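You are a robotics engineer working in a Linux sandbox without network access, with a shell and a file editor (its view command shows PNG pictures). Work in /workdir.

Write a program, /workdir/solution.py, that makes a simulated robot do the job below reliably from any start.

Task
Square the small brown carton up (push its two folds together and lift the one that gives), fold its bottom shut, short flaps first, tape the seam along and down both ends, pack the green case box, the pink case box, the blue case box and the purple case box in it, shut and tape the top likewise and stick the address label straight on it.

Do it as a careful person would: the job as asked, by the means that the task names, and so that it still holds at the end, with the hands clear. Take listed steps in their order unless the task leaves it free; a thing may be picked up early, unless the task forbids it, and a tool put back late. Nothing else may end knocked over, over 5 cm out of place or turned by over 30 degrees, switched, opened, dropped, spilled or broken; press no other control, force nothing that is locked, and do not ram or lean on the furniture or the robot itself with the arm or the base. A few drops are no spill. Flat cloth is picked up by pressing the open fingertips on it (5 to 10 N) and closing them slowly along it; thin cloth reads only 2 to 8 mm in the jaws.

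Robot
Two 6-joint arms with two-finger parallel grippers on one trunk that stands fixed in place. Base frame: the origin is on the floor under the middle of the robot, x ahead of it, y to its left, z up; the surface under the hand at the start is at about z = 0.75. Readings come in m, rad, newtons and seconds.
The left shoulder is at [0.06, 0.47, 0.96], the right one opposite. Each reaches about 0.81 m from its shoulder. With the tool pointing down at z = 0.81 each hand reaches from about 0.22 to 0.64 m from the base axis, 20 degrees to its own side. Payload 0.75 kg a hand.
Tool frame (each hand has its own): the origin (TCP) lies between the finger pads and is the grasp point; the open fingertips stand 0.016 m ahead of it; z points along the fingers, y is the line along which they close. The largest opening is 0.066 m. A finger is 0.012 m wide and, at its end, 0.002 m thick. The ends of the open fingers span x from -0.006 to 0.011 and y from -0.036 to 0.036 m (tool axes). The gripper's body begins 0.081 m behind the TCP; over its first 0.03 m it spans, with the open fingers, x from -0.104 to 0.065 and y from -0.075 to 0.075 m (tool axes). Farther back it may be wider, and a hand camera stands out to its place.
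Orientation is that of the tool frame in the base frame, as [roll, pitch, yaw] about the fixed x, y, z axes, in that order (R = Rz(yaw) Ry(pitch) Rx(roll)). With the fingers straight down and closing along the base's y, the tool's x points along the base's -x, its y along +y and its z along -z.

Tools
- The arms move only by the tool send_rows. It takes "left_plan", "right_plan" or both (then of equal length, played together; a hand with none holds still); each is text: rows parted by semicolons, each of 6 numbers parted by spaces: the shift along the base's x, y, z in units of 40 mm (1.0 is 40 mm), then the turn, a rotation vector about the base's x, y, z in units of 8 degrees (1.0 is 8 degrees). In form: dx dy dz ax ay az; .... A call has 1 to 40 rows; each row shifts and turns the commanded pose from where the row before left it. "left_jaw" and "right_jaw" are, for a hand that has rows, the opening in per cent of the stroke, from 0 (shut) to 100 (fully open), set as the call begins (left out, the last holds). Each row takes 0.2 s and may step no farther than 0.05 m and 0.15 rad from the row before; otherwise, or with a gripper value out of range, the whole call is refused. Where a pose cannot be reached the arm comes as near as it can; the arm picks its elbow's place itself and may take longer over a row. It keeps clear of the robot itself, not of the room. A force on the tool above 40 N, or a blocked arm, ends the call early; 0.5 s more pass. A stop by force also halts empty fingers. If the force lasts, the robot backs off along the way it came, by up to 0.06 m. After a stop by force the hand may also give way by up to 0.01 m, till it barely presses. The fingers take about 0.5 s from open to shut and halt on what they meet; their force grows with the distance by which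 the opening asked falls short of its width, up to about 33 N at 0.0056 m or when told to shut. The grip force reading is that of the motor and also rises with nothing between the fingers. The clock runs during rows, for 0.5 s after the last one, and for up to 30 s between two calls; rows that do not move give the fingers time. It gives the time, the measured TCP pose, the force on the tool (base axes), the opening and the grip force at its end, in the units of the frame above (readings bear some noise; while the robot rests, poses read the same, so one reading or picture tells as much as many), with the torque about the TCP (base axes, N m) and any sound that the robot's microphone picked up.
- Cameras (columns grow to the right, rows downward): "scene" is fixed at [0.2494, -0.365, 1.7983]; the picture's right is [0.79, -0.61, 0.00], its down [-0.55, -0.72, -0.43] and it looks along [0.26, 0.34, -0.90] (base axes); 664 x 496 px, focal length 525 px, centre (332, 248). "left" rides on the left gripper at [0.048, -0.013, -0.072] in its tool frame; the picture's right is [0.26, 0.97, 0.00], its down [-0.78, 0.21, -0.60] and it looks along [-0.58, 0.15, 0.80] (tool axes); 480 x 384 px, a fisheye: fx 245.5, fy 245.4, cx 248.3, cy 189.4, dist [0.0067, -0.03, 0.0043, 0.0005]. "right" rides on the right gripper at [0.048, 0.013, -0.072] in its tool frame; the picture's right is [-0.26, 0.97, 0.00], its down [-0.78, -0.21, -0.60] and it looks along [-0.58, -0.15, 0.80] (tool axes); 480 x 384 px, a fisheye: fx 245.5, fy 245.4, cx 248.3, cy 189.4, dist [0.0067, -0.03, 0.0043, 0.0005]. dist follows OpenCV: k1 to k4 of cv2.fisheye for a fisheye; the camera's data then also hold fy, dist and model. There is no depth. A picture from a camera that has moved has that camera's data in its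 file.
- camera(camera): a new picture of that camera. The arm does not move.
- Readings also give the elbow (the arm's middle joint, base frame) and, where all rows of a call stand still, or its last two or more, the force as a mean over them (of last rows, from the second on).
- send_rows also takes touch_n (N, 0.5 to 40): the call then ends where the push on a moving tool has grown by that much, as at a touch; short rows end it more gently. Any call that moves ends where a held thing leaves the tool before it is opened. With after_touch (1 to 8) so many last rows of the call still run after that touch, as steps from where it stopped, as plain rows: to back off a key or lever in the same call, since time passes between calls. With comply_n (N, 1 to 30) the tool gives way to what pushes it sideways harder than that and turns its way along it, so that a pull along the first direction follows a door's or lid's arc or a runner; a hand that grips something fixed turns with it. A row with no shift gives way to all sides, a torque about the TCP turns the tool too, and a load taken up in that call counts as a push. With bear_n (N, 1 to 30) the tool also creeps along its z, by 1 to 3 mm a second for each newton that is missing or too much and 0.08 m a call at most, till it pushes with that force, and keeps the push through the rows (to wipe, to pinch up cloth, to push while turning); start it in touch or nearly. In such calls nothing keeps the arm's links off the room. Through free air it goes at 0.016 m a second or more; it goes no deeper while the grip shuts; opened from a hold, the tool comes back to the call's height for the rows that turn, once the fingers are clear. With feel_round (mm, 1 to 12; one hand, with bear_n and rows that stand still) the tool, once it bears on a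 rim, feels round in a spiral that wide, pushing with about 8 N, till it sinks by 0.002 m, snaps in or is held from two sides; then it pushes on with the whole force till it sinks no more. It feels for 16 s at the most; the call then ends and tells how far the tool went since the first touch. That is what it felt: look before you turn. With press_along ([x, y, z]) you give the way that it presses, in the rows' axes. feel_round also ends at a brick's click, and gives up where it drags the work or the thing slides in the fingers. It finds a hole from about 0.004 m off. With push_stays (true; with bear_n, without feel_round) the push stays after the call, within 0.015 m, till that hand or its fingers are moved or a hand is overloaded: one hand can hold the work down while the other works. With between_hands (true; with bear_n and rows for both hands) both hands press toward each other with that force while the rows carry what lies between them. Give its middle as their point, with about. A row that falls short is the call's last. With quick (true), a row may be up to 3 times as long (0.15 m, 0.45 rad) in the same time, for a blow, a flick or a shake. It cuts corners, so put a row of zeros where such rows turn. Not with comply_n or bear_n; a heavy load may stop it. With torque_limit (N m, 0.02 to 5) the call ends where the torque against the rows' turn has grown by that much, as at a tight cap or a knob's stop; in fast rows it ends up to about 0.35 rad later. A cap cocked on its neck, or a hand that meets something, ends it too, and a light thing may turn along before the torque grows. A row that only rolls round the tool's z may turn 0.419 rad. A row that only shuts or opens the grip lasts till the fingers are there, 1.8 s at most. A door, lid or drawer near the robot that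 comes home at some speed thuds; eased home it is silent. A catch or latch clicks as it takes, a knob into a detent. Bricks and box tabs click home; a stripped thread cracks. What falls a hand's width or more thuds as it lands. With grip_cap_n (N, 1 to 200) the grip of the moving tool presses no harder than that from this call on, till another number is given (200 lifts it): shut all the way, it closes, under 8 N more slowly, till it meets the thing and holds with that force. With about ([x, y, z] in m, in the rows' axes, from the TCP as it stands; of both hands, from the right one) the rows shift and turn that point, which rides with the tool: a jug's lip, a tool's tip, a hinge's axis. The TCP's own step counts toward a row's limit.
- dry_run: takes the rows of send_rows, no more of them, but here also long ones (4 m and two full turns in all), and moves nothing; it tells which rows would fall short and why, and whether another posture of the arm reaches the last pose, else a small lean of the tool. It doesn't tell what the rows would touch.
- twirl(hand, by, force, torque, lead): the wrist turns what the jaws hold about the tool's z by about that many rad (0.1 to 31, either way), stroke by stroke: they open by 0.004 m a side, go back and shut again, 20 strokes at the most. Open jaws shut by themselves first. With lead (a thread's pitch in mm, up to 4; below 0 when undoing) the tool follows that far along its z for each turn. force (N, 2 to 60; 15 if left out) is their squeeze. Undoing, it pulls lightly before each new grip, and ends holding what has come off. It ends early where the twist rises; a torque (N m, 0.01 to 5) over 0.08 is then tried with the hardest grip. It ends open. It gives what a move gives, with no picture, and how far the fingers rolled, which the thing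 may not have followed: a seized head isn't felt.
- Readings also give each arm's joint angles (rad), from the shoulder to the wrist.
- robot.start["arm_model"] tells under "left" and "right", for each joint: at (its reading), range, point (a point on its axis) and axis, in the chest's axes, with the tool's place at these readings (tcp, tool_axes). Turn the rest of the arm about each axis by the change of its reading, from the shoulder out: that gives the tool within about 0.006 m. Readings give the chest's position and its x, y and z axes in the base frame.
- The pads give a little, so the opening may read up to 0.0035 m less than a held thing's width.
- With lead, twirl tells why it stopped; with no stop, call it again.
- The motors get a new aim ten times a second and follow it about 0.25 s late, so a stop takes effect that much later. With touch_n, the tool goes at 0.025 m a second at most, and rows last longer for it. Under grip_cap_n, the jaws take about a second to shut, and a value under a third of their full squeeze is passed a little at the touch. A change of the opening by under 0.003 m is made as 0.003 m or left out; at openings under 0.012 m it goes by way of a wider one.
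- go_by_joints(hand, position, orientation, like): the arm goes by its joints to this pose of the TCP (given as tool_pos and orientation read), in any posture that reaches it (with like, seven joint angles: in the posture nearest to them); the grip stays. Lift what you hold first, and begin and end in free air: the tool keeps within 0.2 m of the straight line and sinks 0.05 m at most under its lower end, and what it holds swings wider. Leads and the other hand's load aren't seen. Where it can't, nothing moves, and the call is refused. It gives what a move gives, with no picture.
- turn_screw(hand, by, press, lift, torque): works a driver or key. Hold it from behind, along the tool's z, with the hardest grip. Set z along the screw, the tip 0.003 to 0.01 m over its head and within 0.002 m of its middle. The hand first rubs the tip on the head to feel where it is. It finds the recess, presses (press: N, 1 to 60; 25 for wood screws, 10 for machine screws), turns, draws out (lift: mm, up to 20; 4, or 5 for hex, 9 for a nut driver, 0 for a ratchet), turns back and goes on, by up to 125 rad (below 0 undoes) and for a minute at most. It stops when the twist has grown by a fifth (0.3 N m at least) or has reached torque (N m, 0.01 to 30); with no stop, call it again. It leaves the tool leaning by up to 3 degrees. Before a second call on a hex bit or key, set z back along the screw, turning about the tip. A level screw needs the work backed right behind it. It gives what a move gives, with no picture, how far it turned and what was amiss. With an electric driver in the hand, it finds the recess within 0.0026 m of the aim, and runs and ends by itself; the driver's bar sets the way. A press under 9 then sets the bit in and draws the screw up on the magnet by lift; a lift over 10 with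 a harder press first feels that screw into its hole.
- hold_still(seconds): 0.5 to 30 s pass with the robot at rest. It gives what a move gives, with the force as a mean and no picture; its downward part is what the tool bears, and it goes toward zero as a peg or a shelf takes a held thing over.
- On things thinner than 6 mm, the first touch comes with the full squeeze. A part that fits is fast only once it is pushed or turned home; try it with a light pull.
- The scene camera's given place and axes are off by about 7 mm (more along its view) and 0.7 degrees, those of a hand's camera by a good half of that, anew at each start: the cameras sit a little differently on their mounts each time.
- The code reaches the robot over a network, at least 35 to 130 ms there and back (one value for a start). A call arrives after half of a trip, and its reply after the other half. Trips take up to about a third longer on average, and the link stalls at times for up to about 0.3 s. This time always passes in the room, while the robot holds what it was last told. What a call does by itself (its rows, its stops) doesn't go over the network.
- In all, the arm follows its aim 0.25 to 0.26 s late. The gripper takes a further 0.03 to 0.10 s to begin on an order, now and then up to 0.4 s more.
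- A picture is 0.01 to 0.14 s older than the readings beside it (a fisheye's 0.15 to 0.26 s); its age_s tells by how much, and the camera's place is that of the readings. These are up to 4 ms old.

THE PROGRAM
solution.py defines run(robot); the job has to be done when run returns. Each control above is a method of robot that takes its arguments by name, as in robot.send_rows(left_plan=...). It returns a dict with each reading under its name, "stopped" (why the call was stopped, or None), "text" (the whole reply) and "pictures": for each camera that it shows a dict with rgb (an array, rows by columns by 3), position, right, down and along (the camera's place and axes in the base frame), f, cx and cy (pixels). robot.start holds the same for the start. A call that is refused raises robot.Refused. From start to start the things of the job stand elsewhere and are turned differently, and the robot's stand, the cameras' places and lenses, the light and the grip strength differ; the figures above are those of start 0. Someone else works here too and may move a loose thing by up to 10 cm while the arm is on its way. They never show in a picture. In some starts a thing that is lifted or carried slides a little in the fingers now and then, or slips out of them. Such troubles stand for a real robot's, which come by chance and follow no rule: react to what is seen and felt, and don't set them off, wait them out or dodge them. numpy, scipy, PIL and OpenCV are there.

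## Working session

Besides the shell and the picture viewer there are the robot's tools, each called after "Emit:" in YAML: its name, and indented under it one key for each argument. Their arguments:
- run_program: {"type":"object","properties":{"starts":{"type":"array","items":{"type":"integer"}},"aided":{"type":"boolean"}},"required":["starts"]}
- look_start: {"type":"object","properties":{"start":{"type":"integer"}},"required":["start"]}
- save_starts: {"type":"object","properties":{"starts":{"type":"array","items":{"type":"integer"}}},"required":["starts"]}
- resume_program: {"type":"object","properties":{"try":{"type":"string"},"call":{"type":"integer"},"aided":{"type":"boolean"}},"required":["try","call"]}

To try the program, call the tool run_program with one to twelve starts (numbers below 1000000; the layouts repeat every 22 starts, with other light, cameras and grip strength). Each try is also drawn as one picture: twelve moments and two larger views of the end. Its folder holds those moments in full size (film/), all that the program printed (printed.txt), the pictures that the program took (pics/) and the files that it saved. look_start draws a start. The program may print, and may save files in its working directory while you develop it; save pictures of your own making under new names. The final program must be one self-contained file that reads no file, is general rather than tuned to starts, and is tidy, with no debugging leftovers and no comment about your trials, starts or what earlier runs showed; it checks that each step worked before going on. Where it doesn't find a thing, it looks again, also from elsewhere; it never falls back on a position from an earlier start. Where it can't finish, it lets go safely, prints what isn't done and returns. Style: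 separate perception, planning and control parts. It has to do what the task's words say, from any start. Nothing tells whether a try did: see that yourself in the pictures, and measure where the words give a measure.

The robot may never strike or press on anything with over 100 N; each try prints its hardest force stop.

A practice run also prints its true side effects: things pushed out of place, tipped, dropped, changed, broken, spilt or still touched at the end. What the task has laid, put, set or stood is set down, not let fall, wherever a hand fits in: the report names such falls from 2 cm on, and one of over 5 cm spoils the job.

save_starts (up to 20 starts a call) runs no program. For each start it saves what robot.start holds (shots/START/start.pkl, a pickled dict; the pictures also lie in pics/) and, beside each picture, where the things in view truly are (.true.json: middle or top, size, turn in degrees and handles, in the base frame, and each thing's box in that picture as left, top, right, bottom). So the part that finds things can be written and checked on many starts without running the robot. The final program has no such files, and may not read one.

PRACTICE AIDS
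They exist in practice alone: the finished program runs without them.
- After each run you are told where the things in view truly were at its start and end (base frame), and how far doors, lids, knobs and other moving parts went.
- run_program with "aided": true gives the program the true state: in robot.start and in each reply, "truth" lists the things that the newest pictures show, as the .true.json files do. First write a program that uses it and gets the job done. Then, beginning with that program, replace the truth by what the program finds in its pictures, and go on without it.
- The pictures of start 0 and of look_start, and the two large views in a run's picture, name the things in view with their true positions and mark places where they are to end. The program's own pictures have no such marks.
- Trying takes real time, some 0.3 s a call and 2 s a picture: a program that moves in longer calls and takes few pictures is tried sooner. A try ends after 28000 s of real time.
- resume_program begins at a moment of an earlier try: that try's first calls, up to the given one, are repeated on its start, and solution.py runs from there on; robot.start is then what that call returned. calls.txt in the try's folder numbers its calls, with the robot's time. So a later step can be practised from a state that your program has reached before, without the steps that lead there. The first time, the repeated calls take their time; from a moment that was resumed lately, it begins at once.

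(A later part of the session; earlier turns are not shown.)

```bash
cd /workdir && cat final/j_taping.py final/k_label.py final/y_job.py
```

```text
# ======================================================================================
# The steps: taping
# ======================================================================================

GUN_WEIGHT = 3.5
SETTLED_TILT = 52
ROLLER = 0.0115
NOD = 0.0027


def gun_grip(tilt):
    """The tool's pose in the gun's frame. It grips deep and from behind, so that the handle's tail bears on the hand."""
    axes = frame([sin(tilt), 0, -cos(tilt)], -Y)
    return np.array([-0.19, GUN_HANDLE[1], 0]) + axes[:, 2] * 0.0106, axes


class Taping(Skill):
    """Works the tape gun with the right hand."""

    gun_place = grip = gripped_at = aside = None
    taped = ()

    def _gun_at(self, along, height, slope, aside=0.0):
        """The tool's pose with the roller there, measured from the middle of the top, and the handle raised by `slope`."""
        carton = self.carton
        forward = -carton.along * cos(slope) - Z * sin(slope)
        axes = np.column_stack([forward, np.cross(carton.near, forward), carton.near])
        return self.holding('right', (carton.at(along, aside, TOP + height), axes))

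    def _ready(self):
        return self._gun_at(-END - 0.07, 0.03, 68)

    def _at_gun(self, tilt, skew):
        """The tool's poses over the lying gun's handle and on it."""
        place, axes = compose(rigid_pose(self.gun_place), gun_grip(tilt))
        return [(place + Z * height, rz(skew) @ axes) for height in (0.055, 0.025, 0)]

    @staticmethod
    def _raised(q):
        """The arm swung up from the shoulder: near the gun's place the wrist is too straight for a plain lift."""
        return q - np.radians([0, 19, 0, 0, 0, 0])

    def take_gun(self):
        body, arm = self.body, self.arms['right']
        options = [(abs(tilt - 41) / 10 + abs(skew) / 6, tilt, skew) for tilt in (33, 37, 41, 43) for skew in (0, -3, 3, -6, 6)]
        for _ in range(4):
            self.gun_place = self.world['gun']
            self.grip = body.approach('right', self._at_gun, options, 0.05, -0.005, without=['gun'])
            if not self.scout.sees('gun', LYING_DOUBT, 'right', 'scene'):
                self.scout.locate('gun')
            elif norm(self.world['gun'][:2] - self.gun_place[:2]) < 0.015 and abs(self.world['gun'][3] - self.gun_place[3]) < 6:
                break
        else:
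            raise Trouble('the tape gun is not where it lay')
        self.gun_place = self.world['gun']
        for pose in self._at_gun(*self.grip)[1:]:
            body.move(0.03, right=pose)
            body.settle('right', within=0.002, tries=2)
        body.move(jaws={'right': 0}, grip=200, rest=1.0)
        if not 0.016 < arm.gap < 0.027:
            raise Trouble('the tape gun was not gripped')
        arm.load = Load('gun', inverse(gun_grip(SETTLED_TILT)), GUN_BALLS, GUN_WEIGHT)
        self.world.forget('gun')
        self.scout.lying.discard('gun')
        self.gripped_at = arm.goal
        body.move(0.04, right=self._raised(arm.goal), rest=2)
        self.check_load('right')

    def _hold_flaps(self):
        """The left fingertips press both long flaps shut near the left end."""
        body = self.body

        def make(height, pitch, force=0):
            return (*with_tip(self.carton.at(0.088, 0, TOP + height), pointing(-self.carton.along, pitch)), -Z * force)

        body.approach('left', lambda: [make(0.075, 38), make(0, 26)], [(0,)], WIDE, without=['carton'])
        self.confirm()
        body.move(left=make(0.055, 38))
        body.settle('left')
        body.move(0.03, left=[make(0.035, 36, 3), make(0.015, 32, 8), make(0.004, 26, 20)])
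        self.world.expect('carton', self.carton.but(upper=90).numbers, FOLDED_DOUBT)
        self.scout.sees('carton', carton_doubt(place=0.004, yaw=2, long=3), 'scene')

    def _hold_side(self):
        """The left fingertips press the carton down at its far side, clear of the gun."""
        def make(yaw, pitch, height=0.03, force=0):
            carton = self.carton
            axes = pointing(rz(yaw) @ carton.near, pitch)
            return [(*with_tip(carton.at(-0.01, -0.058, TOP + height), axes), -Z * force)]

        options = [(abs(yaw) / 30 + abs(pitch - 30) / 20, yaw, pitch) for yaw in (0, 15, 30, 45) for pitch in (25, 32, 40)]
        chosen = self.body.approach('left', make, options, 0)
        self.body.move(left=make(*chosen, 0.012))
        self.body.settle('left')
        self.body.move(0.03, left=make(*chosen, 0.004, 18))

    def _lift_left(self):
        arm = self.arms['left']
        self.body.move(0.04, left=[(*arm.wanted, np.zeros(3)), shifted(arm.wanted, Z * 0.055)])

    def _roll(self, *steps, speed=0.05):
        """Each step: the roller's place along and over the top, the handle's slope, and the push inward and down.
        The gun nods in the fingers under the push. After each step the roller is steered back to the seam."""
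        carton, arm = self.carton, self.arms['right']
        for a, height, slope, inward, down in steps:
            push, across = carton.along * inward - Z * down, carton.along * sin(slope) - Z * cos(slope)
            pose = shifted(self._gun_at(a, height, slope, self.aside), across * NOD * (push @ across))
            self.body.move(speed, 20, right=(*pose, push))
            off = (compose(arm.pose, arm.load.pose)[0] - carton.middle) @ carton.near
            self.aside = np.clip(self.aside - 0.6 * off, -0.015, 0.015)

    def tape(self, end):
        """Rolls the tape up the right end wall, along the seam and down the left end wall, and pulls it off."""
        body, wall, on_top = self.body, END + ROLLER, ROLLER
        self._hold_flaps()
        body.travel('right', nearest('right', self._ready(), np.zeros(6)), speed=0.1, spin=25)
        self.check_load('right')
        body.move(right=[self._gun_at(-wall - 0.04, -0.05, 80), self._gun_at(-wall - 0.012, -0.05, 84)])
        body.settle('right')
        self.aside = 0.0
        self._roll((-wall, -0.05, 84, 3, 0), (-wall, -0.05, 84, 6.5, 0), (-wall, -0.035, 83, 6.5, 0), (-wall, -0.015, 80, 6.5, 0),
                   (-wall, 0.003, 75, 5, 0), (-wall + 0.004, 0.02, 68, 2.5, 0), speed=0.025)
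        self._roll((-END + 0.008, 0.02, 64, 1, 0), (-END + 0.012, on_top, 62, 1, 8), (-0.085, on_top, 60, 1, 8), (-0.055, on_top, 58, 1, 8))
        self._lift_left()
        body.move(left=shifted(self.arms['left'].wanted, -self.carton.near * 0.14 + self.carton.along * 0.02))
        self._hold_side()
        self._roll(*[(a, on_top, slope, 1, 7) for a, slope in ((-0.02, 54), (0.03, 46), (0.08, 36), (0.112, 26))])
        self._roll((wall - 0.005, on_top, 20, 0, 5), (wall + 0.012, 0.012, 15, 0, 1), (wall + 0.024, 0, 12, 0, 0),
                   (wall + 0.02, -0.02, 10, 0, 0), (wall, -0.02, 10, -4, 0), (wall, -0.02, 10, -8, 0),
                   (wall, -0.036, 11, -8, 1), (wall, -0.05, 14, -8, 2), speed=0.025)
        self._roll((wall + 0.012, -0.045, 17, 0, 0), (wall + 0.06, -0.02, 25, 0, 0), (wall + 0.115, 0.04, 36, 0, 0))
        self.taped += (end,)
        self._lift_left()
        self.scout.park('left')

    def put_gun(self):
        """Lays the gun down where it was taken from."""
        body, arm = self.body, self.arms['right']
        body.travel('right', self._raised(self.gripped_at), speed=0.1, spin=25)
        self.check_load('right')
        fingers = inverse(arm.load.pose)[0]
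        down = shifted(fk('right', self.gripped_at), rigid_pose(self.gun_place)[1] @ (fingers - gun_grip(SETTLED_TILT)[0]))
        body.move(0.04, right=nearest('right', shifted(down, Z * 0.01), self.gripped_at))
        body.settle('right', within=0.003, tries=2)
        arm.load = None
        body.move(0.02, right=down, rest=0.4)
        body.move(jaws={'right': 0.05}, rest=0.8)
        body.move(right=shifted(down, Z * 0.025))
        body.move(right=(arm.goal + self._raised(arm.goal)) / 2)
        self.world.expect('gun', self.gun_place, LYING_DOUBT)
        self.scout.lying.add('gun')
        self.scout.park('right')



    def _measure(self, face, hand, swings):
        """Looks at the tape on a face of the carton, from one side after another till it is seen."""
        for swing in swings:
            carton = self.carton
            if face == 'top':
                spot, bearing, elevation = carton.at(0, 0, TOP), 120 + swing, 65
            else:
                spot, bearing, elevation = carton.hinges[face] - Z * 0.03, heading(carton.out[face]) + swing, 30
            if self.scout.look_from(hand, *spot[:2], 0.24, bearing, elevation, 0, spot[2]):
                amount = tape_on(self.scout.view, self.carton, face)
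                if amount is not None:
                    return amount
        raise Trouble('the tape is not to be seen')

    def inspect(self):
        self.scout.examine(self.doubt)
        found = [self._measure('top', 'left', (0, 40, -40)), self._measure(LEFT, 'left', (-20, 0, -40)),
                 self._measure(RIGHT, 'right', (-35, -50, -20))]
        print('tape', np.round(found, 3))
        self.scout.park(*HANDS)

# ======================================================================================
# The steps: the address label
# ======================================================================================

PINCH_DEPTH = 0.013
LABEL_ASIDE = 0.042
LABEL_BALLS = np.array([[x, y, -0.5 * (x + 0.05), 0.02] for x in (-0.03, 0, 0.03) for y in (-0.02, 0.02)])


def label_grip(pitch, roll, skew):
    """The tool's pose in the label's frame: one finger over and one under the end that overhangs the feeder."""
    return with_tip((PINCH_DEPTH - LABEL[0] / 2, 0, 0), pointing(rz(skew) @ X, pitch, roll))


class Labelling(Skill):
    """Peels the label off its feeder with the left hand and sticks it on the carton."""

    stuck = False

    def _to_label(self, *grip):
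        place, axes = compose(rigid_pose(self.world['feeder']), (LABEL_ON_FEEDER, np.eye(3)))
        pinch = compose((place, axes), label_grip(*grip))
        return [backed(pinch, 0.07), backed(pinch, 0.03), pinch,
                *[shifted(pinch, axes @ [-back, 0, up]) for back, up in ((0.01, 0.012), (0.05, 0.04), (0.10, 0.085))]]

    def take(self):
        body, arm = self.body, self.arms['left']
        self.scout.examine(self.doubt)
        options = [(abs(skew) / 10, 22, roll, skew) for roll in (90, -90) for skew in range(-45, 31, 5)]
        grip = body.approach('left', self._to_label, options, 0.03, without=['feeder'])
        self.scout.sees('feeder', LYING_DOUBT / 2, 'left', 'scene')
        poses = self._to_label(*grip)
        body.move(left=poses[1])
        body.settle('left')
        body.move(0.03, left=poses[2])
        body.settle('left')
        body.move(jaws={'left': 0}, grip=200, rest=0.8)
        arm.load = Load('label', inverse(label_grip(*grip)), LABEL_BALLS, 0)
        for pose in poses[3:]:
            body.move(0.03, left=pose)

    def _laying(self, height, back=0.0):
        """The left hand with the pinched end so high over its place. While the drooping far end rests
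        on the carton, the pinched end comes down along an arc about it."""
        carton, free = self.carton, LABEL[0] - PINCH_DEPTH
        ahead = free - math.sqrt(free ** 2 - min(height, 0.055) ** 2)
        return self.holding('left', (carton.at(back - ahead, LABEL_ASIDE, TOP + height), rz(carton.yaw - 90)))

    def _dab(self, along, height, yaw, pitch, force=0.0):
        """The two open right fingertips side by side over the label."""
        carton = self.carton
        return (*with_tip(carton.at(along, LABEL_ASIDE, TOP + height), pointing(rz(yaw) @ carton.along, pitch)), -Z * force)

    def stick(self):
        body = self.body
        spots = (-0.042, -0.014, 0.014, 0.042)
        body.approach('left', lambda: [self._laying(height) for height in (0.11, 0.055, 0.012)], [(0,)], without=['carton'])
        options = [(abs(yaw) / 20 + abs(pitch - 62) / 10, yaw, pitch) for yaw in (0, 15, 30) for pitch in (55, 62, 70)]
        lean = body.approach('right', lambda *lean: [self._dab(-0.13, 0.06, *lean), *[self._dab(a, 0.01, *lean) for a in spots]],
                             options, 0.048, without=['carton', 'left'])
        self.confirm()
        body.move(left=self._laying(0.075))
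        body.settle('left')
        body.move(0.02, left=[self._laying(height) for height in (0.055, 0.04, 0.025, 0.012)])
        body.settle('left', tries=1)

        def press(along):
            body.move(0.04, right=[self._dab(along, 0.016, *lean), self._dab(along, 0.003, *lean, 8)], rest=0.6)

        body.move(right=self._dab(spots[0], 0.025, *lean))
        body.settle('right', tries=2)
        press(spots[0])
        away = [self._laying(0.012, 0.03), self._laying(0.03, 0.07)]
        self.arms['left'].load, self.stuck = None, True
        body.move(jaws={'left': 0.014}, rest=0.6)
        body.move(0.02, left=away)
        self.scout.park('left')
        for before, along in zip(spots, spots[1:]):
            body.move(0.04, right=self._dab(before, 0.016, *lean))
            press(along)
        body.move(0.04, right=self._dab(spots[-1], 0.05, *lean))
        self.scout.park('right')

# ======================================================================================
# The job
# ======================================================================================

MOST_TRIES = 6


class Job:
    """Chooses each step from how things stand, so that a step that went wrong is simply chosen again."""

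    def __init__(self, robot):
        self.world = World()
        self.body = Body(robot, self.world)
        self.scout = Scout(self.body)
        self.boxes, self.erecting, self.folding, self.taping, self.labelling = [
            kind(self.body, self.scout) for kind in (Boxes, Erecting, Folding, Taping, Labelling)]
        self.tries, self.upset = collections.Counter(), False

    def _opening(self, carton):
        if carton.shear > -45:
            return 'stand', self.erecting.stand_up
        if self.boxes.in_way(0.56):
            return 'clear', lambda: self.boxes.clear_away(0.56)
        if self.erecting.better_place():
            return 'flat', self.erecting.place_flat
        if self.boxes.in_way():
            return 'fetch', self.boxes.clear_away
        return 'square', self.erecting.square

    def _at(self, station, name, step):
        """The step, unless the carton has first to be brought to the station."""
        if self.erecting.stands_at(station):
            return name, step
        return 'slide to ' + name, lambda: self.erecting.slide(station)

    def _closing(self, carton, end):
        if carton.upper[[LEFT, RIGHT]].min() < 60:
            return self._at(FOLDING_STATION, end + ' short', lambda: self.folding.short_flaps(137 if end == 'bottom' else 124))
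        if carton.upper[NEAR] < 26:
            return self._at(FOLDING_STATION, end + ' fork', self.folding.bend_near_flap)
        if carton.upper[[NEAR, FAR]].min() < 44:
            return self._at(FOLDING_STATION, end + ' long', self.folding.long_flaps)
        if self.body.arms['right'].load is None:
            return self._at(TAPING_STATION, end + ' gun', self.taping.take_gun)
        return end + ' tape', lambda: self.taping.tape(end)

    def next_step(self):
        """The name and the action of what is to be done now, or None when the job is done."""
        if self.upset:
            return 'recover', self.recover
        if not self.scout.surveyed:
            return 'survey', self.scout.survey
        carton, arms = Carton(self.world['carton']), self.body.arms
        if carton.roll:
            return self._opening(carton)
        end = 'top' if carton.lower.min() > 45 else 'bottom'
        if arms['right'].load is not None and end in self.taping.taped:
            return end + ' back', self.taping.put_gun
        if self.boxes.in_way():
            return 'fetch', self.boxes.clear_away
        for colour in COLOURS:
            if end == 'top' and colour not in self.boxes.packed:
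                return self._at(PACKING_STATION, colour, lambda: self.boxes.pack(colour))
        if end not in self.taping.taped:
            return self._closing(carton, end)
        if end == 'bottom':
            return self._at(PACKING_STATION, 'flip', self.erecting.turn_over)
        if arms['left'].load is not None:
            return 'label', self.labelling.stick
        if not self.labelling.stuck:
            return self._at(TAPING_STATION, 'peel', self.labelling.take)
        return None

    def recover(self):
        """Takes the hands off what they touch, and finds out how things stand."""
        for hand in HANDS:
            self.boxes.back_off(hand)
        self.boxes.set_down_held()
        self.scout.take_stock()
        self.upset = False

    def attempt(self, name, step):
        self.tries[name] += 1
        try:
            step()
        except (Trouble, self.body.robot.Refused) as trouble:
            print(f'Trouble at "{name}": {trouble}')
            self.upset = True

    def work(self):
        while step := self.next_step():
            if self.tries[step[0]] >= MOST_TRIES * (3 if step[0] == 'recover' else 1):
                print('Not done:', step[0])
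                return
            self.attempt(*step)
        self.scout.park(*HANDS)


def run(robot):
    Job(robot).work()
```

```bash
cd /workdir && cat build.py && cat final/../tools/lg.sh && ls final/.. && ls runs | tail -12 && cat exp/gt.py exp/x5.py
```

```text
#!/usr/bin/env python3
"""build.py [final] | [from=RUNNO:step] [until=step] [trace=a,b] [truths=1] [looks=1] [extra=file]"""
import sys,glob,pickle,re
src=''.join(open(f).read() for f in sorted(glob.glob('/workdir/final/[a-y]_*.py')))
if sys.argv[1:]!=['final']:
    D=dict(a.split('=') for a in sys.argv[1:])
    for k in D:
        if D[k].isdigit(): D[k]=int(D[k])
    if 'trace' in D: D['trace']=D['trace'].split(',')
    if 'from' in D:
        no,step=D.pop('from').split(':'); d=glob.glob('/workdir/runs/%s*'%(no if '_' in no else no.zfill(3)))
        d=[x for x in d if x.endswith(no)] if '_' in no else d; assert len(d)==1,d
        D['resume']=d[0]+'/ck_%s.pkl'%step
        print('resume',d[0].split('/')[-1],re.search(r'== %s #(\d+)'%step,open((glob.glob(d[0]+'/log.txt')+[d[0]+'/printed.txt'])[0]).read()).group(1))
    src+='\nDEV=%r\n'%D+open('/workdir/tools/dev.py').read()
    if 'extra' in D: src+=open(D['extra']).read()
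open('/workdir/solution.py','w').write(src)
#!/bin/bash
# lg.sh RUN_START from-regex nlines
f=$(ls -d /workdir/runs/$1*)/log.txt
sed 's/  */ /g; s/\[ /[/g; s/ t \[-*0\. -*0\. 1\. *\]//; s/ roll 0//; s/ bot ? ? ? ?//; s/ top ? ? ? ?//' $f | awk -v p="$2" -v n="${3:-999}" '$0~p{on=1} on&&n-->0' | awk '/heard/{h=h" "$1":"$3; next} {if(h)print h; h=""; print}' | cut -c1-${4:-170}
__pycache__
build.py
exp
final
mk.sh
pics
runs
shots
solution.py
src
start0
tools
view
078_start1
079_start1
080_start1
081_start1
082_start1
083_start0
083_start2
083_start3
084_start0
085_start0
086_start0
087_start2

def _tc(fresh):
    T={t['name'][19:]:t for t in fresh if 'carton' in t['name']}; A=[];B=[]
    for n,t in T.items():
        if n.endswith('flap') and 'pivot' in t:
            s,e=n.split()[:2]; e=1 if e=='top' else -1
            A.append({'front':(0,-.085,.0505*e),'back':(0,.085,.0505*e),'left':(.12,0,.047*e),'right':(-.12,0,.047*e)}[s]); B.append(t['pivot'])
    if len(A)<3: return None
    A=np.array(A);B=np.array(B); R=Rotation.align_vectors(B-B.mean(0),A-A.mean(0))[0].as_matrix(); return B.mean(0)-R@A.mean(0),R,T
def gun_true(job,G0):
    from scipy.optimize import least_squares
    p=job.body.robot; p.camera(camera='scene'); t=[t for t in p.fresh if 'gun' in t['name']]
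    c=_tc(p.fresh)
    if c is not None: job._c=c
    if not t or 'handles' not in t[0] or not hasattr(job,'_c'): return 'no gun'
    t=t[0]; v=unit(np.array(t['handles'][0])-t['centre'])
    def res(w):
        G=turn(w)@G0
        return np.r_[G@unit([-93.5,-17,0])-v,math.acos(min(1,G[2,2]))-math.radians(t['tilt']),0.5*math.hypot(G[0,0],G[1,0])*math.radians(wrap(math.degrees(math.atan2(G[1,0],G[0,0]))-t['yaw'])),0.01*w]
    G=turn(least_squares(res,np.zeros(3)).x)@G0; o=np.array(t['centre'])+G@[0.1415,-0.0505,0]
    cc,R,T=job._c; al=R[:,0]*np.sign(R[:,0]@job.taping.carton.along); nr=np.cross(Z,al); d=o-cc
    end='bottom' if R[2,2]<0 else 'top'
    fl=' '.join('%.0f'%T[k]['now'] if k in T else '?' for k in ['%s %s flap'%(s,e) for e in (end,{'top':'bottom','bottom':'top'}[end]) for s in ('front','back')])
    return 'a%.0f n%.0f h%.0f al%.0f roll%.0f |C%s %.0f %.0f y%.0f fl %s'%(d@al*1e3,d@nr*1e3,(d[2]-TOP)*1e3,math.degrees(math.atan2(-G[2,0],-G[:,0]@al)),math.degrees(math.asin(G[2,2])),'' if c is not None else '?',cc[0]*1e3,cc[1]*1e3,heading(al)-90,fl)
_JOB=[None]
def _roll_traced(self,*steps,speed=0.05):
    for s in steps:
        self.body.heard=''; _roll0(self,s,speed=speed); arm=self.arms['right']; e=(compose(arm.pose,arm.load.pose)[0]-self.carton.at(0,0,TOP))*1e3; c=self.carton
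        print('#%d'%self.body.robot.n,'(%.0f %.0f %d %d %d)'%(s[0]*1e3,s[1]*1e3,*s[2:5]),'kin %.0f %.0f %.0f'%(e@c.along,e@c.near,e[2]),'>',gun_true(_JOB[0],compose(arm.wanted,arm.load.pose)[1]),self.body.heard)
_roll0=Taping._roll
def dev_setup(job):
    _JOB[0]=job; Taping._roll=_roll_traced; DEV['heard']=0

def _tc(fresh):
    T={t['name'][19:]:t for t in fresh if 'carton' in t['name']}; A=[];B=[]
    for n,t in T.items():
        if n.endswith('flap') and 'pivot' in t:
            s,e=n.split()[:2]; e=1 if e=='top' else -1
            A.append({'front':(0,-.085,.0505*e),'back':(0,.085,.0505*e),'left':(.12,0,.047*e),'right':(-.12,0,.047*e)}[s]); B.append(t['pivot'])
    if len(A)<3: return None
    A=np.array(A);B=np.array(B); R=Rotation.align_vectors(B-B.mean(0),A-A.mean(0))[0].as_matrix(); return B.mean(0)-R@A.mean(0),R,T
def gun_true(job,G0):
    from scipy.optimize import least_squares
    p=job.body.robot; p.camera(camera='scene'); t=[t for t in p.fresh if 'gun' in t['name']]
    c=_tc(p.fresh)
    if c is not None: job._c=c
    if not t or 'handles' not in t[0] or not hasattr(job,'_c'): return 'no gun'
    t=t[0]; v=unit(np.array(t['handles'][0])-t['centre'])
    def res(w):
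        G=turn(w)@G0
        return np.r_[G@unit([-93.5,-17,0])-v,math.acos(min(1,G[2,2]))-math.radians(t['tilt']),0.5*math.hypot(G[0,0],G[1,0])*math.radians(wrap(math.degrees(math.atan2(G[1,0],G[0,0]))-t['yaw'])),0.01*w]
    G=turn(least_squares(res,np.zeros(3)).x)@G0; o=np.array(t['centre'])+G@[0.1415,-0.0505,0]
    cc,R,T=job._c; al=R[:,0]*np.sign(R[:,0]@job.taping.carton.along); nr=np.cross(Z,al); d=o-cc
    end='bottom' if R[2,2]<0 else 'top'
    fl=' '.join('%.0f'%T[k]['now'] if k in T else '?' for k in ['%s %s flap'%(s,e) for e in (end,{'top':'bottom','bottom':'top'}[end]) for s in ('front','back')])
    return 'a%.0f n%.0f h%.0f al%.0f roll%.0f |C%s %.0f %.0f y%.0f fl %s'%(d@al*1e3,d@nr*1e3,(d[2]-TOP)*1e3,math.degrees(math.atan2(-G[2,0],-G[:,0]@al)),math.degrees(math.asin(G[2,2])),'' if c is not None else '?',cc[0]*1e3,cc[1]*1e3,heading(al)-90,fl)
_JOB=[None]
def _roll_traced(self,*steps,speed=0.05):
    for s in steps:
        self.body.heard=''; _roll0(self,s,speed=speed); arm=self.arms['right']; e=(compose(arm.pose,arm.load.pose)[0]-self.carton.at(0,0,TOP))*1e3; c=self.carton
        print('#%d'%self.body.robot.n,'(%.0f %.0f %d %d %d)'%(s[0]*1e3,s[1]*1e3,*s[2:5]),'kin %.0f %.0f %.0f'%(e@c.along,e@c.near,e[2]),'>',gun_true(_JOB[0],compose(arm.wanted,arm.load.pose)[1]),self.body.heard)
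_roll0=Taping._roll
def dev_setup(job):
    _JOB[0]=job; Taping._roll=_roll_traced; DEV['heard']=0
def dev_setup(job): _JOB[0]=job; DEV['heard']=0
def dev_bottom_tape(job):
    T=job.taping; body=job.body; arm=body.arms['right']; wall=END+ROLLER
    T._hold_flaps(); body.travel('right', nearest('right', T._ready(), np.zeros(6)), speed=0.1, spin=25); T.check_load('right')
    d=compose(gun_grip(57),arm.load.pose); print('load',np.round(d[0]*1e3),np.round(np.degrees(rotvec(d[1])),1))
    for F,sl,side in TRIALS:
        body.move(right=[T._gun_at(-wall - 0.04, -0.05, sl-3,side), T._gun_at(-wall - 0.012, -0.05, sl,side)]); body.settle('right'); o='F%g s%d n%d:'%(F,sl,side*1e3); T.aside=side
        for st in ((-wall,-.05,sl,F/2,0),(-wall,-.05,sl,F,0),(-wall,-.038,sl,F,0),(-wall,-.026,sl,F,0),(-wall,-.014,sl,F,0),(-wall-.015,-.02,sl,0,0)):
            body.heard=''; T._roll(st,speed=.025); o+=' [%s]'%body.heard
            if side: T.aside=side
            if st[1]==-.038: g=gun_true(job,compose(arm.wanted,arm.load.pose)[1]).split('fl')[0]
        body.heard=''; body.move(right=T._gun_at(-wall-.08,.05,66)); body.move(right=T._gun_at(-wall-.04,.11,60)); print(o,'away',body.heard,g)
        body.robot.camera(camera='scene'); body.move(right=T._ready())
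    raise _End
TRIALS=[(8,84,0),(8,84,0),(8,84,0),(8,84,0),(8,84,0),(5,76,0),(5,68,0),(5,84,.01),(5,84,.018),(5,84,.026),(5,84,-.012),(5,84,-.02),(5,84,0)]
```

```bash
cd /workdir && ls dev* src 2>/dev/null; cat src/harness.py 2>/dev/null | head -150; cat tools/C.py; cat tools/ed.py; cat tools/pp.py
```

```text
src:
base.py
cam.py
dev.py
exec(open('/workdir/tools/F.py').read())
DEV={}
exec(open('/workdir/tools/dev.py').read().replace("def print(","def print_("))
def ck(run,tag):
    u=_U(open(glob.glob('/workdir/runs/%s*/ck_%s.pkl'%(run,tag))[0],'rb')); u.robot=None; return u.load()[2]
def handview(w,path):
    """view and joints for a saved hand picture"""
    p=loadpic(path); cam='left' if 'left' in path else 'right'
    A=np.column_stack([p['right'],p['down'],p['along']]); M=np.array([[0.26,0.97,0],[-0.78,0.21,-0.6],[-0.58,0.15,0.8]]).T*1.0
    if cam=='right': M=np.array([[-0.26,0.97,0],[-0.78,-0.21,-0.6],[-0.58,-0.15,0.8]]).T
    u,_,vt=np.linalg.svd(A@M.T); R=u@vt; at=np.array(p['position'])-R@[0.048,-0.013*SIDE[cam],-0.072]
    q=min(ik(cam,(at,R)),key=lambda q:abs(q[3])); return w.view(cam,p,q),fk(cam,q+w.offsets(cam))
import glob
def sub(f,a,b,n=1):
    f=glob.glob('/workdir/final/%s_*.py'%f)[0] if len(f)==1 else f
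    s=open(f).read(); assert s.count(a)==n,(f,a,s.count(a)); open(f,'w').write(s.replace(a,b))
def cut(f,a,b,new):
    """replaces from a up to (not including) b"""
    f=glob.glob('/workdir/final/%s_*.py'%f)[0] if len(f)==1 else f
    s=open(f).read(); assert s.count(a)==1,(f,a,s.count(a)); i=s.index(a); j=s.index(b,i+len(a)) if b else len(s); open(f,'w').write(s[:i]+new+s[j:])
"""pp.py RUN cols scale filter slice [x0 y0 x1 y1] -> view/a.png"""
import sys,glob
from PIL import Image,ImageDraw
a=sys.argv; fs=[f for r in a[1].split(',') for f in eval("sorted(glob.glob('/workdir/runs/%s*/pics/*%s.png'),key=lambda f:int(f.split('/')[-1].split('_')[0]))[%s]"%(r,a[4].replace('all',''),a[5]))]
ims=[]
for f in fs:
    im=Image.open(f).convert('RGB')
    if len(a)>6: im=im.crop(tuple(map(int,a[6:10])))
    im=im.resize((int(im.width*float(a[3])),int(im.height*float(a[3]))),Image.LANCZOS); ImageDraw.Draw(im).text((3,3),f.split('/')[-1][:-4],fill=(255,0,0)); ims.append(im)
c=int(a[2]); w=max(i.width for i in ims); h=max(i.height for i in ims); o=Image.new('RGB',(w*min(c,len(ims)),h*((len(ims)+c-1)//c)))
for k,i in enumerate(ims): o.paste(i,(k%c*w,k//c*h))
o.save('/workdir/view/a.png')
```

```bash
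cd /workdir && cat tools/dev.py && cat tools/F.py && cat tools/lk.py && cat tools/mock2.py
```

```text
# ---------------- development hooks ----------------
import pickle as _pk, os as _os, glob as _gl, traceback as _tb, time as _tm, io as _io
np.set_printoptions(precision=3,suppress=True,linewidth=200)
_print=print
def print(*a,**k):
    t=' '.join(map(str,a))
    if DEV.get('mock'): return _print(t)
    open('log.txt','a').write(t+'\n')
    if DEV.get('loud') or t.startswith(('FAILED','Trouble','Not done','END')): _print(t[:260])
class _Proxy:
    def __init__(s,r,n): s.r=r; s.n=n; s.start=r.start; s.Refused=r.Refused; s.truth={}; s.fresh=[]; s.last=r.start; s.pics=0
    def __getattr__(s,k):
        f=getattr(s.r,k)
        def call(**a):
            s.n+=1; r=f(**a)
            if 'time_s' in r: s.last=r
            if r.get('truth') is not None and k=='camera':
                t=r['truth']; s.fresh=t['things'] if isinstance(t,dict) else t; s.truth.update({x['name']:x for x in s.fresh})
            if r.get('stopped'): print('  #%d STOP %s'%(s.n,str(r['stopped'])[:90]))
            if r.get('heard') and DEV.get('heard',1): print('  #%d heard %s'%(s.n,r['heard']))
            return r
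        return call
class _P(_pk.Pickler):
    def persistent_id(s,o):
        if isinstance(o,_Proxy): return 'robot'
        if isinstance(o,View): return 'none'
        if isinstance(o,type) and globals().get(o.__name__) is o: return 'class '+o.__name__
class _U(_pk.Unpickler):
    def persistent_load(s,k): return s.robot if k=='robot' else None if k=='none' else globals()[k[6:]]
def true_carton(fresh):
    T={t['name'][19:]:t for t in fresh if 'carton' in t['name']}; A=[];B=[]
    for n,t in T.items():
        if n.endswith('flap') and 'pivot' in t:
            s,e=n.split()[:2]; e=1 if e=='top' else -1
            A.append({'front':(0,-.085,.0505*e),'back':(0,.085,.0505*e),'left':(.12,0,.047*e),'right':(-.12,0,.047*e)}[s]); B.append(t['pivot'])
    th=[T[k]['now'] for k in ('left wall','right wall') if k in T]+[180-T[k]['now'] for k in ('back wall',) if k in T]
    fl=lambda e:' '.join('%.0f'%T[k]['now'] if k in T else '?' for k in ['%s %s flap'%(s,e) for s in ('left','front','right','back')])
    o='th %s bot %s top %s'%(th[:1],fl('bottom'),fl('top'))
    if len(A)>2 and th:
        A=np.array(A); A[:,0]-=A[:,1]*cos(th[0]); A[:,1]*=sin(th[0]); B=np.array(B); R=Rotation.align_vectors(B-B.mean(0),A-A.mean(0))[0].as_matrix(); c=B.mean(0)-R@A.mean(0)
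        o='%s yaw %.1f t %s '%(np.round(c*1e3).astype(int),math.degrees(math.atan2(-R[0,0],R[1,0])),np.round(R[:,2],2))+o
    elif '' in T: o='front %s yaw %s tilt %s '%(T['']['centre'],T['']['yaw']+90,T['']['tilt'])+(o if th else '')
    return o
def report(job,tag='',shoot=True,things=True):
    p=job.body.robot; w=job.world
    if DEV.get('mock'): return
    if shoot: p.camera(camera='scene')
    if 'carton' in w:
        c=Carton(w['carton']); print('   %s est %s yaw %.1f roll %.0f sh %.1f up %s'%(tag,np.round(c.middle*1e3).astype(int),c.yaw,c.roll,c.shear,np.round(c.upper).astype(int)))
    if p.fresh:
        print('   %s tru %s'%(tag,true_carton(p.fresh)))
        T={t['name']:t for t in p.fresh}; o=[]
        for n in COLOURS:
            t=T.get(n+' case box')
            if t and n in w: e=w[n][:3]-t['centre']; o.append('%s %.0f %.0f %.0f'%(n[:2],*e[:2]*1e3,wrap(w[n][3]-t['yaw'],180)))
        if things and o: print('   box err',' | '.join(o))
def where(job,tag=''):
    b=job.body; o='   #%d %s'%(b.robot.n,tag); I=lambda v:' '.join('%d'%round(x) for x in v)
    for h,a in b.arms.items():
        if np.abs(a.goal-PARKED[h]).max()>0.01: o+=' |%s tip %s e(%s) F(%s) g%.1f'%(h[0].upper(),I(tip_of(a.pose)*1e3),I((tip_of(a.pose)-tip_of(a.wanted))*1e3),I(b.robot.last[h+'_contact_force']),a.gap*1e3)
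    print(o)
def _wrap_moves(job):
    if not DEV.get('trace'): return
    for fn in ('move','settle'):
        def make(f,fn):
            def g(self,*a,**k):
                import sys; fr=sys._getframe(1)
                try: return f(self,*a,**k)
                finally:
                    if job.tracing and fr.f_code.co_name not in ('travel','look_from'):
                        where(job,'%s:%d%s'%(fr.f_code.co_name,fr.f_lineno,fn[0]*(fn!='move')))
                        if DEV.get('truths') and fn=='move' and not DEV.get('mock'):
                            self.robot.camera(camera=DEV['truths'] if DEV['truths']!=1 else 'scene'); t=true_carton(self.robot.fresh)
                            if t!=getattr(job,'_t',''): print('        ',t)
                            job._t=t
            return g
        setattr(Body,fn,make(getattr(Body,fn),fn))
def _wrap_looks(job):
    f=Scout.look
    def g(self,camera,sought=None):
        v=f(self,camera,sought)
        if DEV.get('looks') or any(x is False and (camera=='scene' or n in (sought,'carton')) for n,x in v.items()): print('   #%d look %s'%(self.body.robot.n,camera),' '.join(n[:3]+{True:'+',False:'!',None:'?'}[x] for n,x in v.items() if DEV.get('looks') or x is False))
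        if DEV.get('keep',1) and self.view is not None:
            _pk.dump(({**self.world.__dict__,'rim':None},self.view.given,self.view.fix,camera,{h:a.reading for h,a in self.body.arms.items()}),open('look%03d.pkl'%self.body.robot.n,'wb'))
            img=np.ascontiguousarray(self.view.rgb[...,::-1]); sh=Shape.joined([self.world.shape(n) for n in self.world.things]); e=Edges(self.view,sh,self.view.fix)
            if len(e.panel):
                for p in self.view.project(e.points(sh)): cv2.circle(img,tuple(np.round(p*8).astype(int)),6,(0,0,255),-1,cv2.LINE_AA,3)
            cv2.imwrite('look%03d.jpg'%self.body.robot.n,img)
        return v
    Scout.look=g
class _End(BaseException): pass
def run(robot):
    proxy=_Proxy(robot,0); job=Job(proxy)
    if DEV.get('resume'):
        u=_U(open(DEV['resume'],'rb')); u.robot=proxy; proxy.n,name,state=u.load()
        for k,v in state.items():
            if k not in ('attempt','tracing'): job.__dict__[k]=v
        if DEV.get('fresh',1): job.tries.clear()
    job.tracing=False; _wrap_moves(job); _wrap_looks(job); plain=Job.attempt; seen=collections.Counter()
    if 'dev_setup' in globals(): dev_setup(job)
    def attempt(self,name,step):
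        key=name.replace(' ','_'); job.tracing=any(k==key or k==name.split()[-1]==name.replace('top ','').replace('bottom ','') for k in DEV.get('trace') or ()); t0=_tm.process_time()
        if 'dev_'+key in globals(): step=lambda:globals()['dev_'+key](job)
        def told():
            try: step()
            except Exception as e:
                tb=_tb.extract_tb(e.__traceback__); at=' < '.join('%s:%d'%(f.name,f.lineno) for f in tb[:0:-1][:4])
                if not isinstance(e,(Trouble,proxy.Refused)) or DEV.get('mock'): print('FAILED',name,'#%d'%proxy.n,repr(e),at); raise _End
                print('   at #%d'%proxy.n,at); where(job); job.tracing=False; report(job,things=0); job.troubles=getattr(job,'troubles',0)+1
                if job.troubles>DEV.get('troubles',5): print('FAILED',name,'#%d'%proxy.n,repr(e)); raise _End
                raise
        plain(self,name,told); seen[key]+=1; tag=key+str(seen[key])*(seen[key]>1)
        if not DEV.get('mock'):
            job.tracing=False
            if not job.upset: report(job,things=DEV.get('boxes',0))
            _P(open('ck_%s.pkl'%tag,'wb')).dump((proxy.n,name,{k:v for k,v in job.__dict__.items() if k!='troubles'}))
            print('== %s #%d t%.0f'%(tag,proxy.n,proxy.last['time_s']))
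        if DEV.get('until') in (tag,key.split('_')[-1]*(not key.startswith('slide'))): raise _End
    Job.attempt=attempt
    try: job.work(); DEV.get('mock') or print('END #%d t%.0f'%(proxy.n,proxy.last['time_s']))
    except _End: pass
    return job
import sys,json,pickle,glob,os,time
sys.path.insert(0,'/workdir/tools')
for f in sorted(glob.glob('/workdir/final/[a-y]_*.py')): exec(compile(open(f).read(),f,'exec'))
from PIL import Image
from sheet import sheet
np.set_printoptions(precision=4,suppress=True,linewidth=170)
def loadpic(path):
    d=json.load(open(path[:-4]+'.json')); d['rgb']=np.asarray(Image.open(path).convert('RGB')); return d
def truth(s):
    T={}
    for k in (s%22,s%22+22,s):
      for c in ['scene','left','right']:
        f=f'/workdir/shots/{k}/pics/000_{c}.true.json'
        if os.path.exists(f):
          for t in json.load(open(f))['things']: T[t['name']]=t
    return T
def true_numbers(T):
    o={}; t=T['small brown carton inside']; c=np.array(t['top'])+rz(t['yaw']+90)@[0.045,-0.085,0]; o['carton']=np.array([c[0],c[1],0,t['yaw']+90,-90,-88]+[0]*8)
    for c in COLOURS:
        t=T.get(c+' case box')
        if t: o[c]=np.array([*t['centre'],t['yaw'],0,0])
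    t=T.get('address label')
    if t: o['feeder']=np.array([*(np.array(t['centre'])+rz(t['yaw']+90)@[.026,0,0])[:2],TABLE,t['yaw']+90,0,0])
    t=T.get('red tape gun')
    if t: o['gun']=np.array([*(np.array(t['centre'])+rz(t['yaw'])@[.1415,-.0505,0]),t['yaw'],0,0])
    return o
def overlay(view,shape,fix=None,scale=2,img=None,sp=0.006):
    fix=view.fix if fix is None else fix
    if img is None: img=cv2.resize(view.rgb,None,fx=scale,fy=scale,interpolation=cv2.INTER_CUBIC)
    e=Edges(view,shape,fix,sp); uv=(view.project(e.points(shape),fix)+0.5)*scale-0.5
    for p,o in zip(uv,e.outline): cv2.circle(img,tuple(np.round(p*8).astype(int)),9,(255,0,0) if o else (0,255,255),-1,cv2.LINE_AA,3)
    return img
def whole(w): return Shape.joined([w.shape(n) for n in w.things])
def errs(w,N):
    return ' '.join('%s(%s)'%(n[:3],'-' if n not in w else '?' if n not in N else '%.0f %.0f %.1f'%(*(w[n]-N[n])[:2]*1e3,wrap(w[n][3]-N[n][3],180 if n in COLOURS else 360))) for n in BUILD)
def lookat(run,n):
    d=glob.glob('/workdir/runs/%s*'%run)[0]; W,given,fix,cam,rd=pickle.load(open('%s/look%03d.pkl'%(d,n),'rb')); w=World(); w.__dict__=W
    best=None
    for f in glob.glob(d+'/pics/*%s.json'%cam):
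        k=int(os.path.basename(f)[:3]); 
        im=cv2.imread(f[:-5]+'.png'); e=np.abs(im[::4,::4].astype(int)-cv2.imread('%s/look%03d.jpg'%(d,n))[::4,::4]).mean()
        if best is None or e<best[0]: best=(e,f)
    return w,w.view(cam,loadpic(best[1][:-5]+'.png'),rd.get(cam)),rd
"""lk.py RUN cols scale n1 n2 ... : sheet of look overlays (scene ones cropped round the carton)"""
import sys,glob,pickle,cv2,numpy as np
exec(open('/workdir/tools/F.py').read())
d=glob.glob('/workdir/runs/%s*'%sys.argv[1])[0]; cols=int(sys.argv[2]); sc=float(sys.argv[3]); ims=[]
for n in sys.argv[4:]:
    n=min((int(f[-7:-4]) if f[-8]=='k' else int(f[-8:-4]) for f in glob.glob(d+'/look*.jpg')),key=lambda k:abs(k-int(n)))
    im=cv2.imread('%s/look%03d.jpg'%(d,int(n))); W,given,fix,cam,_=pickle.load(open('%s/look%03d.pkl'%(d,int(n)),'rb'))
    if cam=='scene':
        w=World(); w.__dict__=W; p=Carton(w['carton']).middle; P=(p-given[0])@given[1]; f=json.load(open(sorted(glob.glob(d+'/pics/*scene.json'))[0]))['f']
        c=P[:2]/P[2]*f+[332,248]; im=cv2.resize(cv2.getRectSubPix(im,(300,240),tuple(c)),(480,384),interpolation=cv2.INTER_CUBIC)
    im=cv2.resize(im,None,fx=sc,fy=sc,interpolation=cv2.INTER_AREA); cv2.putText(im,str(n),(4,14),0,.5,(0,255,255),1); ims.append(im)
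ims+=[ims[0]*0]*(-len(ims)%cols); cv2.imwrite('/workdir/view/a.png',np.vstack([np.hstack(ims[i:i+cols]) for i in range(0,len(ims),cols)]))
"""mock2.py starts(a-b,c) [until] : kinematic dry run of final/"""
import sys,glob,pickle,io,contextlib,time,os
os.environ['OMP_NUM_THREADS']=os.environ['OPENBLAS_NUM_THREADS']='1'
def one(s):
    G={'__name__':'m'}; exec(open('/workdir/tools/F.py').read(),G); N=G['true_numbers'](G['truth'](s))
    src=''.join(open(f).read() for f in sorted(glob.glob('/workdir/final/[a-y]_*.py')))
    D={'mock':1,'keep':0,'until':sys.argv[2] if len(sys.argv)>2 else None,'trace':sys.argv[3].split(',') if len(sys.argv)>3 else None}
    exec(compile(src+'\nDEV=%r\n'%D+open('/workdir/tools/dev.py').read()+open('/workdir/tools/mock_hooks.py').read(),'sol','exec'),G)
    out=io.StringIO(); t=time.time()
    with contextlib.redirect_stdout(out): G['mock'](pickle.load(open('/workdir/shots/%d/start.pkl'%s,'rb')),N)
    return '%2d (%.0fs) %s'%(s,time.time()-t,out.getvalue().strip())
if __name__=='__main__':
    S=[]
    for p in sys.argv[1].split(','): a=p.split('-'); S+=range(int(a[0]),int(a[-1])+1)
    from multiprocessing import Pool
    with Pool(min(len(S),os.cpu_count())) as P:
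        import re; seen={}
        for o in P.imap(one,S):
            head,_,rest=o.rpartition('\n') if '\n' in o else (o[:9],'',o[9:])
            notes=[n for n in rest.split(' ',2)[-1].split('; ') if n and abs(seen.get(n.rsplit(' ',1)[0],99)-float(n.rsplit(' ',1)[1]))>3] if rest.count(' ')>2 and 'reach' in rest else []
            seen.update({n.rsplit(' ',1)[0]:float(n.rsplit(' ',1)[1]) for n in notes})
            if 'FAILED' in head or notes or len(sys.argv)>3: print(head.replace('has no room for the next move','')[:400 if len(sys.argv)<4 else None],'; '.join(notes))
```

```bash
cd /workdir && tools/lg.sh 083_start2 . 400 200 | head -150
```

```text
 est [442 -142 756] yaw -17.3 roll -90 sh -88.0 up [0 0 0 0]
 tru th []
== survey #39 t55
 est [441 -140 756] yaw -17.3 roll -90 sh -88.0 up [0 0 0 0]
 tru front [0.47, -0.055, 0.752] yaw -17.0 tilt 0 
== clear #96 t137
 est [427 -136 756] yaw -17.5 roll -90 sh -88.0 up [0 0 0 0]
 tru front [0.457, -0.051, 0.752] yaw -17.0 tilt 0 
== flat #109 t160
 est [426 -133 756] yaw -14.8 roll -90 sh -88.0 up [0 0 0 0]
 tru front [0.452, -0.048, 0.752] yaw -14.0 tilt 0 
== flat2 #120 t178
 est [426 -132 756] yaw -13.8 roll -90 sh -88.0 up [0 0 0 0]
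 tru front [0.45, -0.046, 0.752] yaw -13.0 tilt 0 
== flat3 #129 t195
 est [426 -132 756] yaw -13.5 roll -90 sh -88.0 up [0 0 0 0]
 tru front [0.45, -0.046, 0.752] yaw -13.0 tilt 0 
== flat4 #140 t214
 est [426 -129 756] yaw -10.7 roll -90 sh -88.0 up [0 0 0 0]
 tru front [0.445, -0.042, 0.752] yaw -10.0 tilt 0 
== flat5 #149 t230
 est [426 -129 756] yaw -10.7 roll -90 sh -88.0 up [0 0 0 0]
 tru th []
== fetch #181 t287
 est [424 -135 839] yaw -10.4 roll -90 sh 2.2 up [1 0 1 0]
 tru front [0.427, -0.135, 0.752] yaw -10.0 tilt 0 th [92.3] bot ? ? -0 ?
== square #204 t345
 est [410 -100 886] yaw 0.5 sh -1.9 up [1 1 0 -1]
 tru front [0.325, -0.095, 0.886] yaw 1.0 tilt 90 th [88.3] bot ? ? -0 ?
== stand #217 t378
 est [410 -100 886] yaw 0.1 sh -1.6 up [83 1 82 -2]
 tru [414 -96 886] yaw 0.3 t [-0. 0. -1.] th [88.6] bot 83 0 82 0 top 0 ? -0 ?
== bottom_short #245 t440
 est [412 -100 886] yaw -1.3 sh -0.4 up [87 37 87 -1]
 tru [414 -96 887] yaw -0.9 t [-0. 0. -1.] th [89.8] bot 86 36 86 0 top 0 ? -0 ?
== bottom_fork #272 t495
 est [411 -100 886] yaw -1.8 sh -0.2 up [88 52 88 52]
 tru [413 -97 886] yaw -1.4 t [-0. 0. -1.] th [89.9] bot 88 52 88 53 top 0 ? -0 ?
== bottom_long #292 t548
 est [432 -159 886] yaw 56.3 sh -2.1 up [88 51 88 52]
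 tru [435 -156 886] yaw 56.8 t [-0.01 -0. -1. ] th [87.7] bot 89 51 89 53 top 0 0 ? ?
== slide_to_bottom_gun #326 t602
 est [432 -159 886] yaw 56.3 sh -2.1 up [88 51 88 52]
 tru [435 -156 886] yaw 56.8 t [0. -0.01 -1. ] th [87.7] bot 89 51 ? 53 top ? 0 -0 ?
== bottom_gun #336 t623
 #353:rip #356:rip #357:rip #360:rip #361:rip #362:rip #371:rip #372:rip #373:rip, #374:rip #375:rip #378:rip #379:rip #380:rip #384:snap
 est [432 -159 886] yaw 56.4 sh -2.1 up [90 90 90 90]
 tru [435 -156 886] yaw 56.5 t [-0. 0. -1.] th [87.7] bot 90 90 ? 90 top 0 ? ? ?
== bottom_tape #389 t712
 est [432 -159 886] yaw 56.4 sh -2.1 up [90 90 90 90]
 tru front [0.385, -0.227, 0.886] yaw 57.0 tilt 90 
== bottom_back #401 t743
 est [404 46 886] yaw 0.6 sh -2.1 up [90 90 90 90]
 tru [406 49 887] yaw 1.0 t [-0. -0. -1.] th [87.7] bot 90 90 90 90 top 0 ? -0 ?
== slide_to_flip #429 t799
 est [400 51 804] yaw 0.9 sh 2.3 up [1 1 0 0]
 tru front [0.489, 0.059, 0.802] yaw 1.0 tilt 90 
== flip #459 t861
 est [400 51 804] yaw 0.9 sh 2.3 up [1 2 0 0]
 tru [403 54 802] yaw 1.3 th [87.8] bot ? 90 90 ? top -0 0 0 1
== green #482 t897
 est [400 51 804] yaw 0.9 sh 2.3 up [1 2 0 0]
 tru [408 51 802] yaw 1.4 th [87.8] bot ? 90 90 90 top -0 0 0 1
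== pink #504 t936
 est [405 48 804] yaw 1.1 sh 2.3 up [1 2 0 0]
 tru [408 52 802] yaw 1.5 th [87.8] bot 90 90 ? ? top -0 0 0 1
== blue #524 t972
 est [405 48 804] yaw 1.1 sh 2.3 up [1 2 0 0]
 tru [408 52 802] yaw 1.4 th [87.8] bot 90 ? ? 90 top -0 0 0 1
== purple #547 t1012
 est [418 -100 804] yaw -0.1 sh 2.0 up [0 2 0 0]
 tru [422 -97 803] yaw 0.2 th [87.8] bot 90 ? 90 ? top -0 0 0 1
== slide_to_top_short #571 t1060
 est [418 -100 804] yaw -0.2 sh 1.9 up [76 0 78 -1]
 tru [422 -97 803] yaw 0.2 th [87.8] bot 90 ? 90 ? top 75 0 77 0
== top_short #599 t1116
 est [418 -100 804] yaw -0.2 sh 2.1 up [86 36 88 0]
 tru [423 -98 802] yaw 0.2 th [87.8] bot ? 90 90 ? top 83 0 89 36
== top_fork #624 t1170
 est [419 -102 804] yaw 0.1 sh 2.2 up [88 52 88 53]
 tru [424 -100 802] yaw 0.4 th [87.7] bot ? 90 ? ? top 89 53 90 51
== top_long #645 t1225
 est [431 -161 804] yaw 53.6 sh 2.2 up [89 51 89 54]
 tru [436 -159 802] yaw 53.9 th [87.8] bot ? 90 90 90 top 89 53 89 51
== slide_to_top_gun #675 t1276
 est [431 -161 804] yaw 53.6 sh 2.1 up [89 51 89 54]
 tru [436 -159 802] yaw 53.9 th [87.8] bot ? 90 90 90 top 89 53 89 51
== top_gun #687 t1299
 #700:rip #701:snap, #702:snap, #703:rip #707:rip #708:rip #709:rip #718:rip #719:rip, #720:rip #721:rip #724:rip #731:snap
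 est [432 -162 804] yaw 53.7 sh 2.1 up [90 90 90 90]
 tru [436 -159 802] yaw 54.1 th [87.8] top 90 90 ? 90
== top_tape #736 t1380
 est [432 -162 804] yaw 53.7 sh 2.1 up [90 90 90 90]
 tru front [0.485, -0.087, 0.802] yaw 54.0 tilt 90 
== top_back #747 t1414
 est [432 -162 804] yaw 53.5 sh 2.3 up [90 90 90 90]
 tru [436 -159 802] yaw 54.1 th [87.8] top 90 90 90 90
== peel #770 t1443
 est [432 -162 804] yaw 53.5 sh 2.3 up [90 90 90 90]
 tru front [0.485, -0.087, 0.802] yaw 54.0 tilt 90 
== label #794 t1494
END #794 t1494
```

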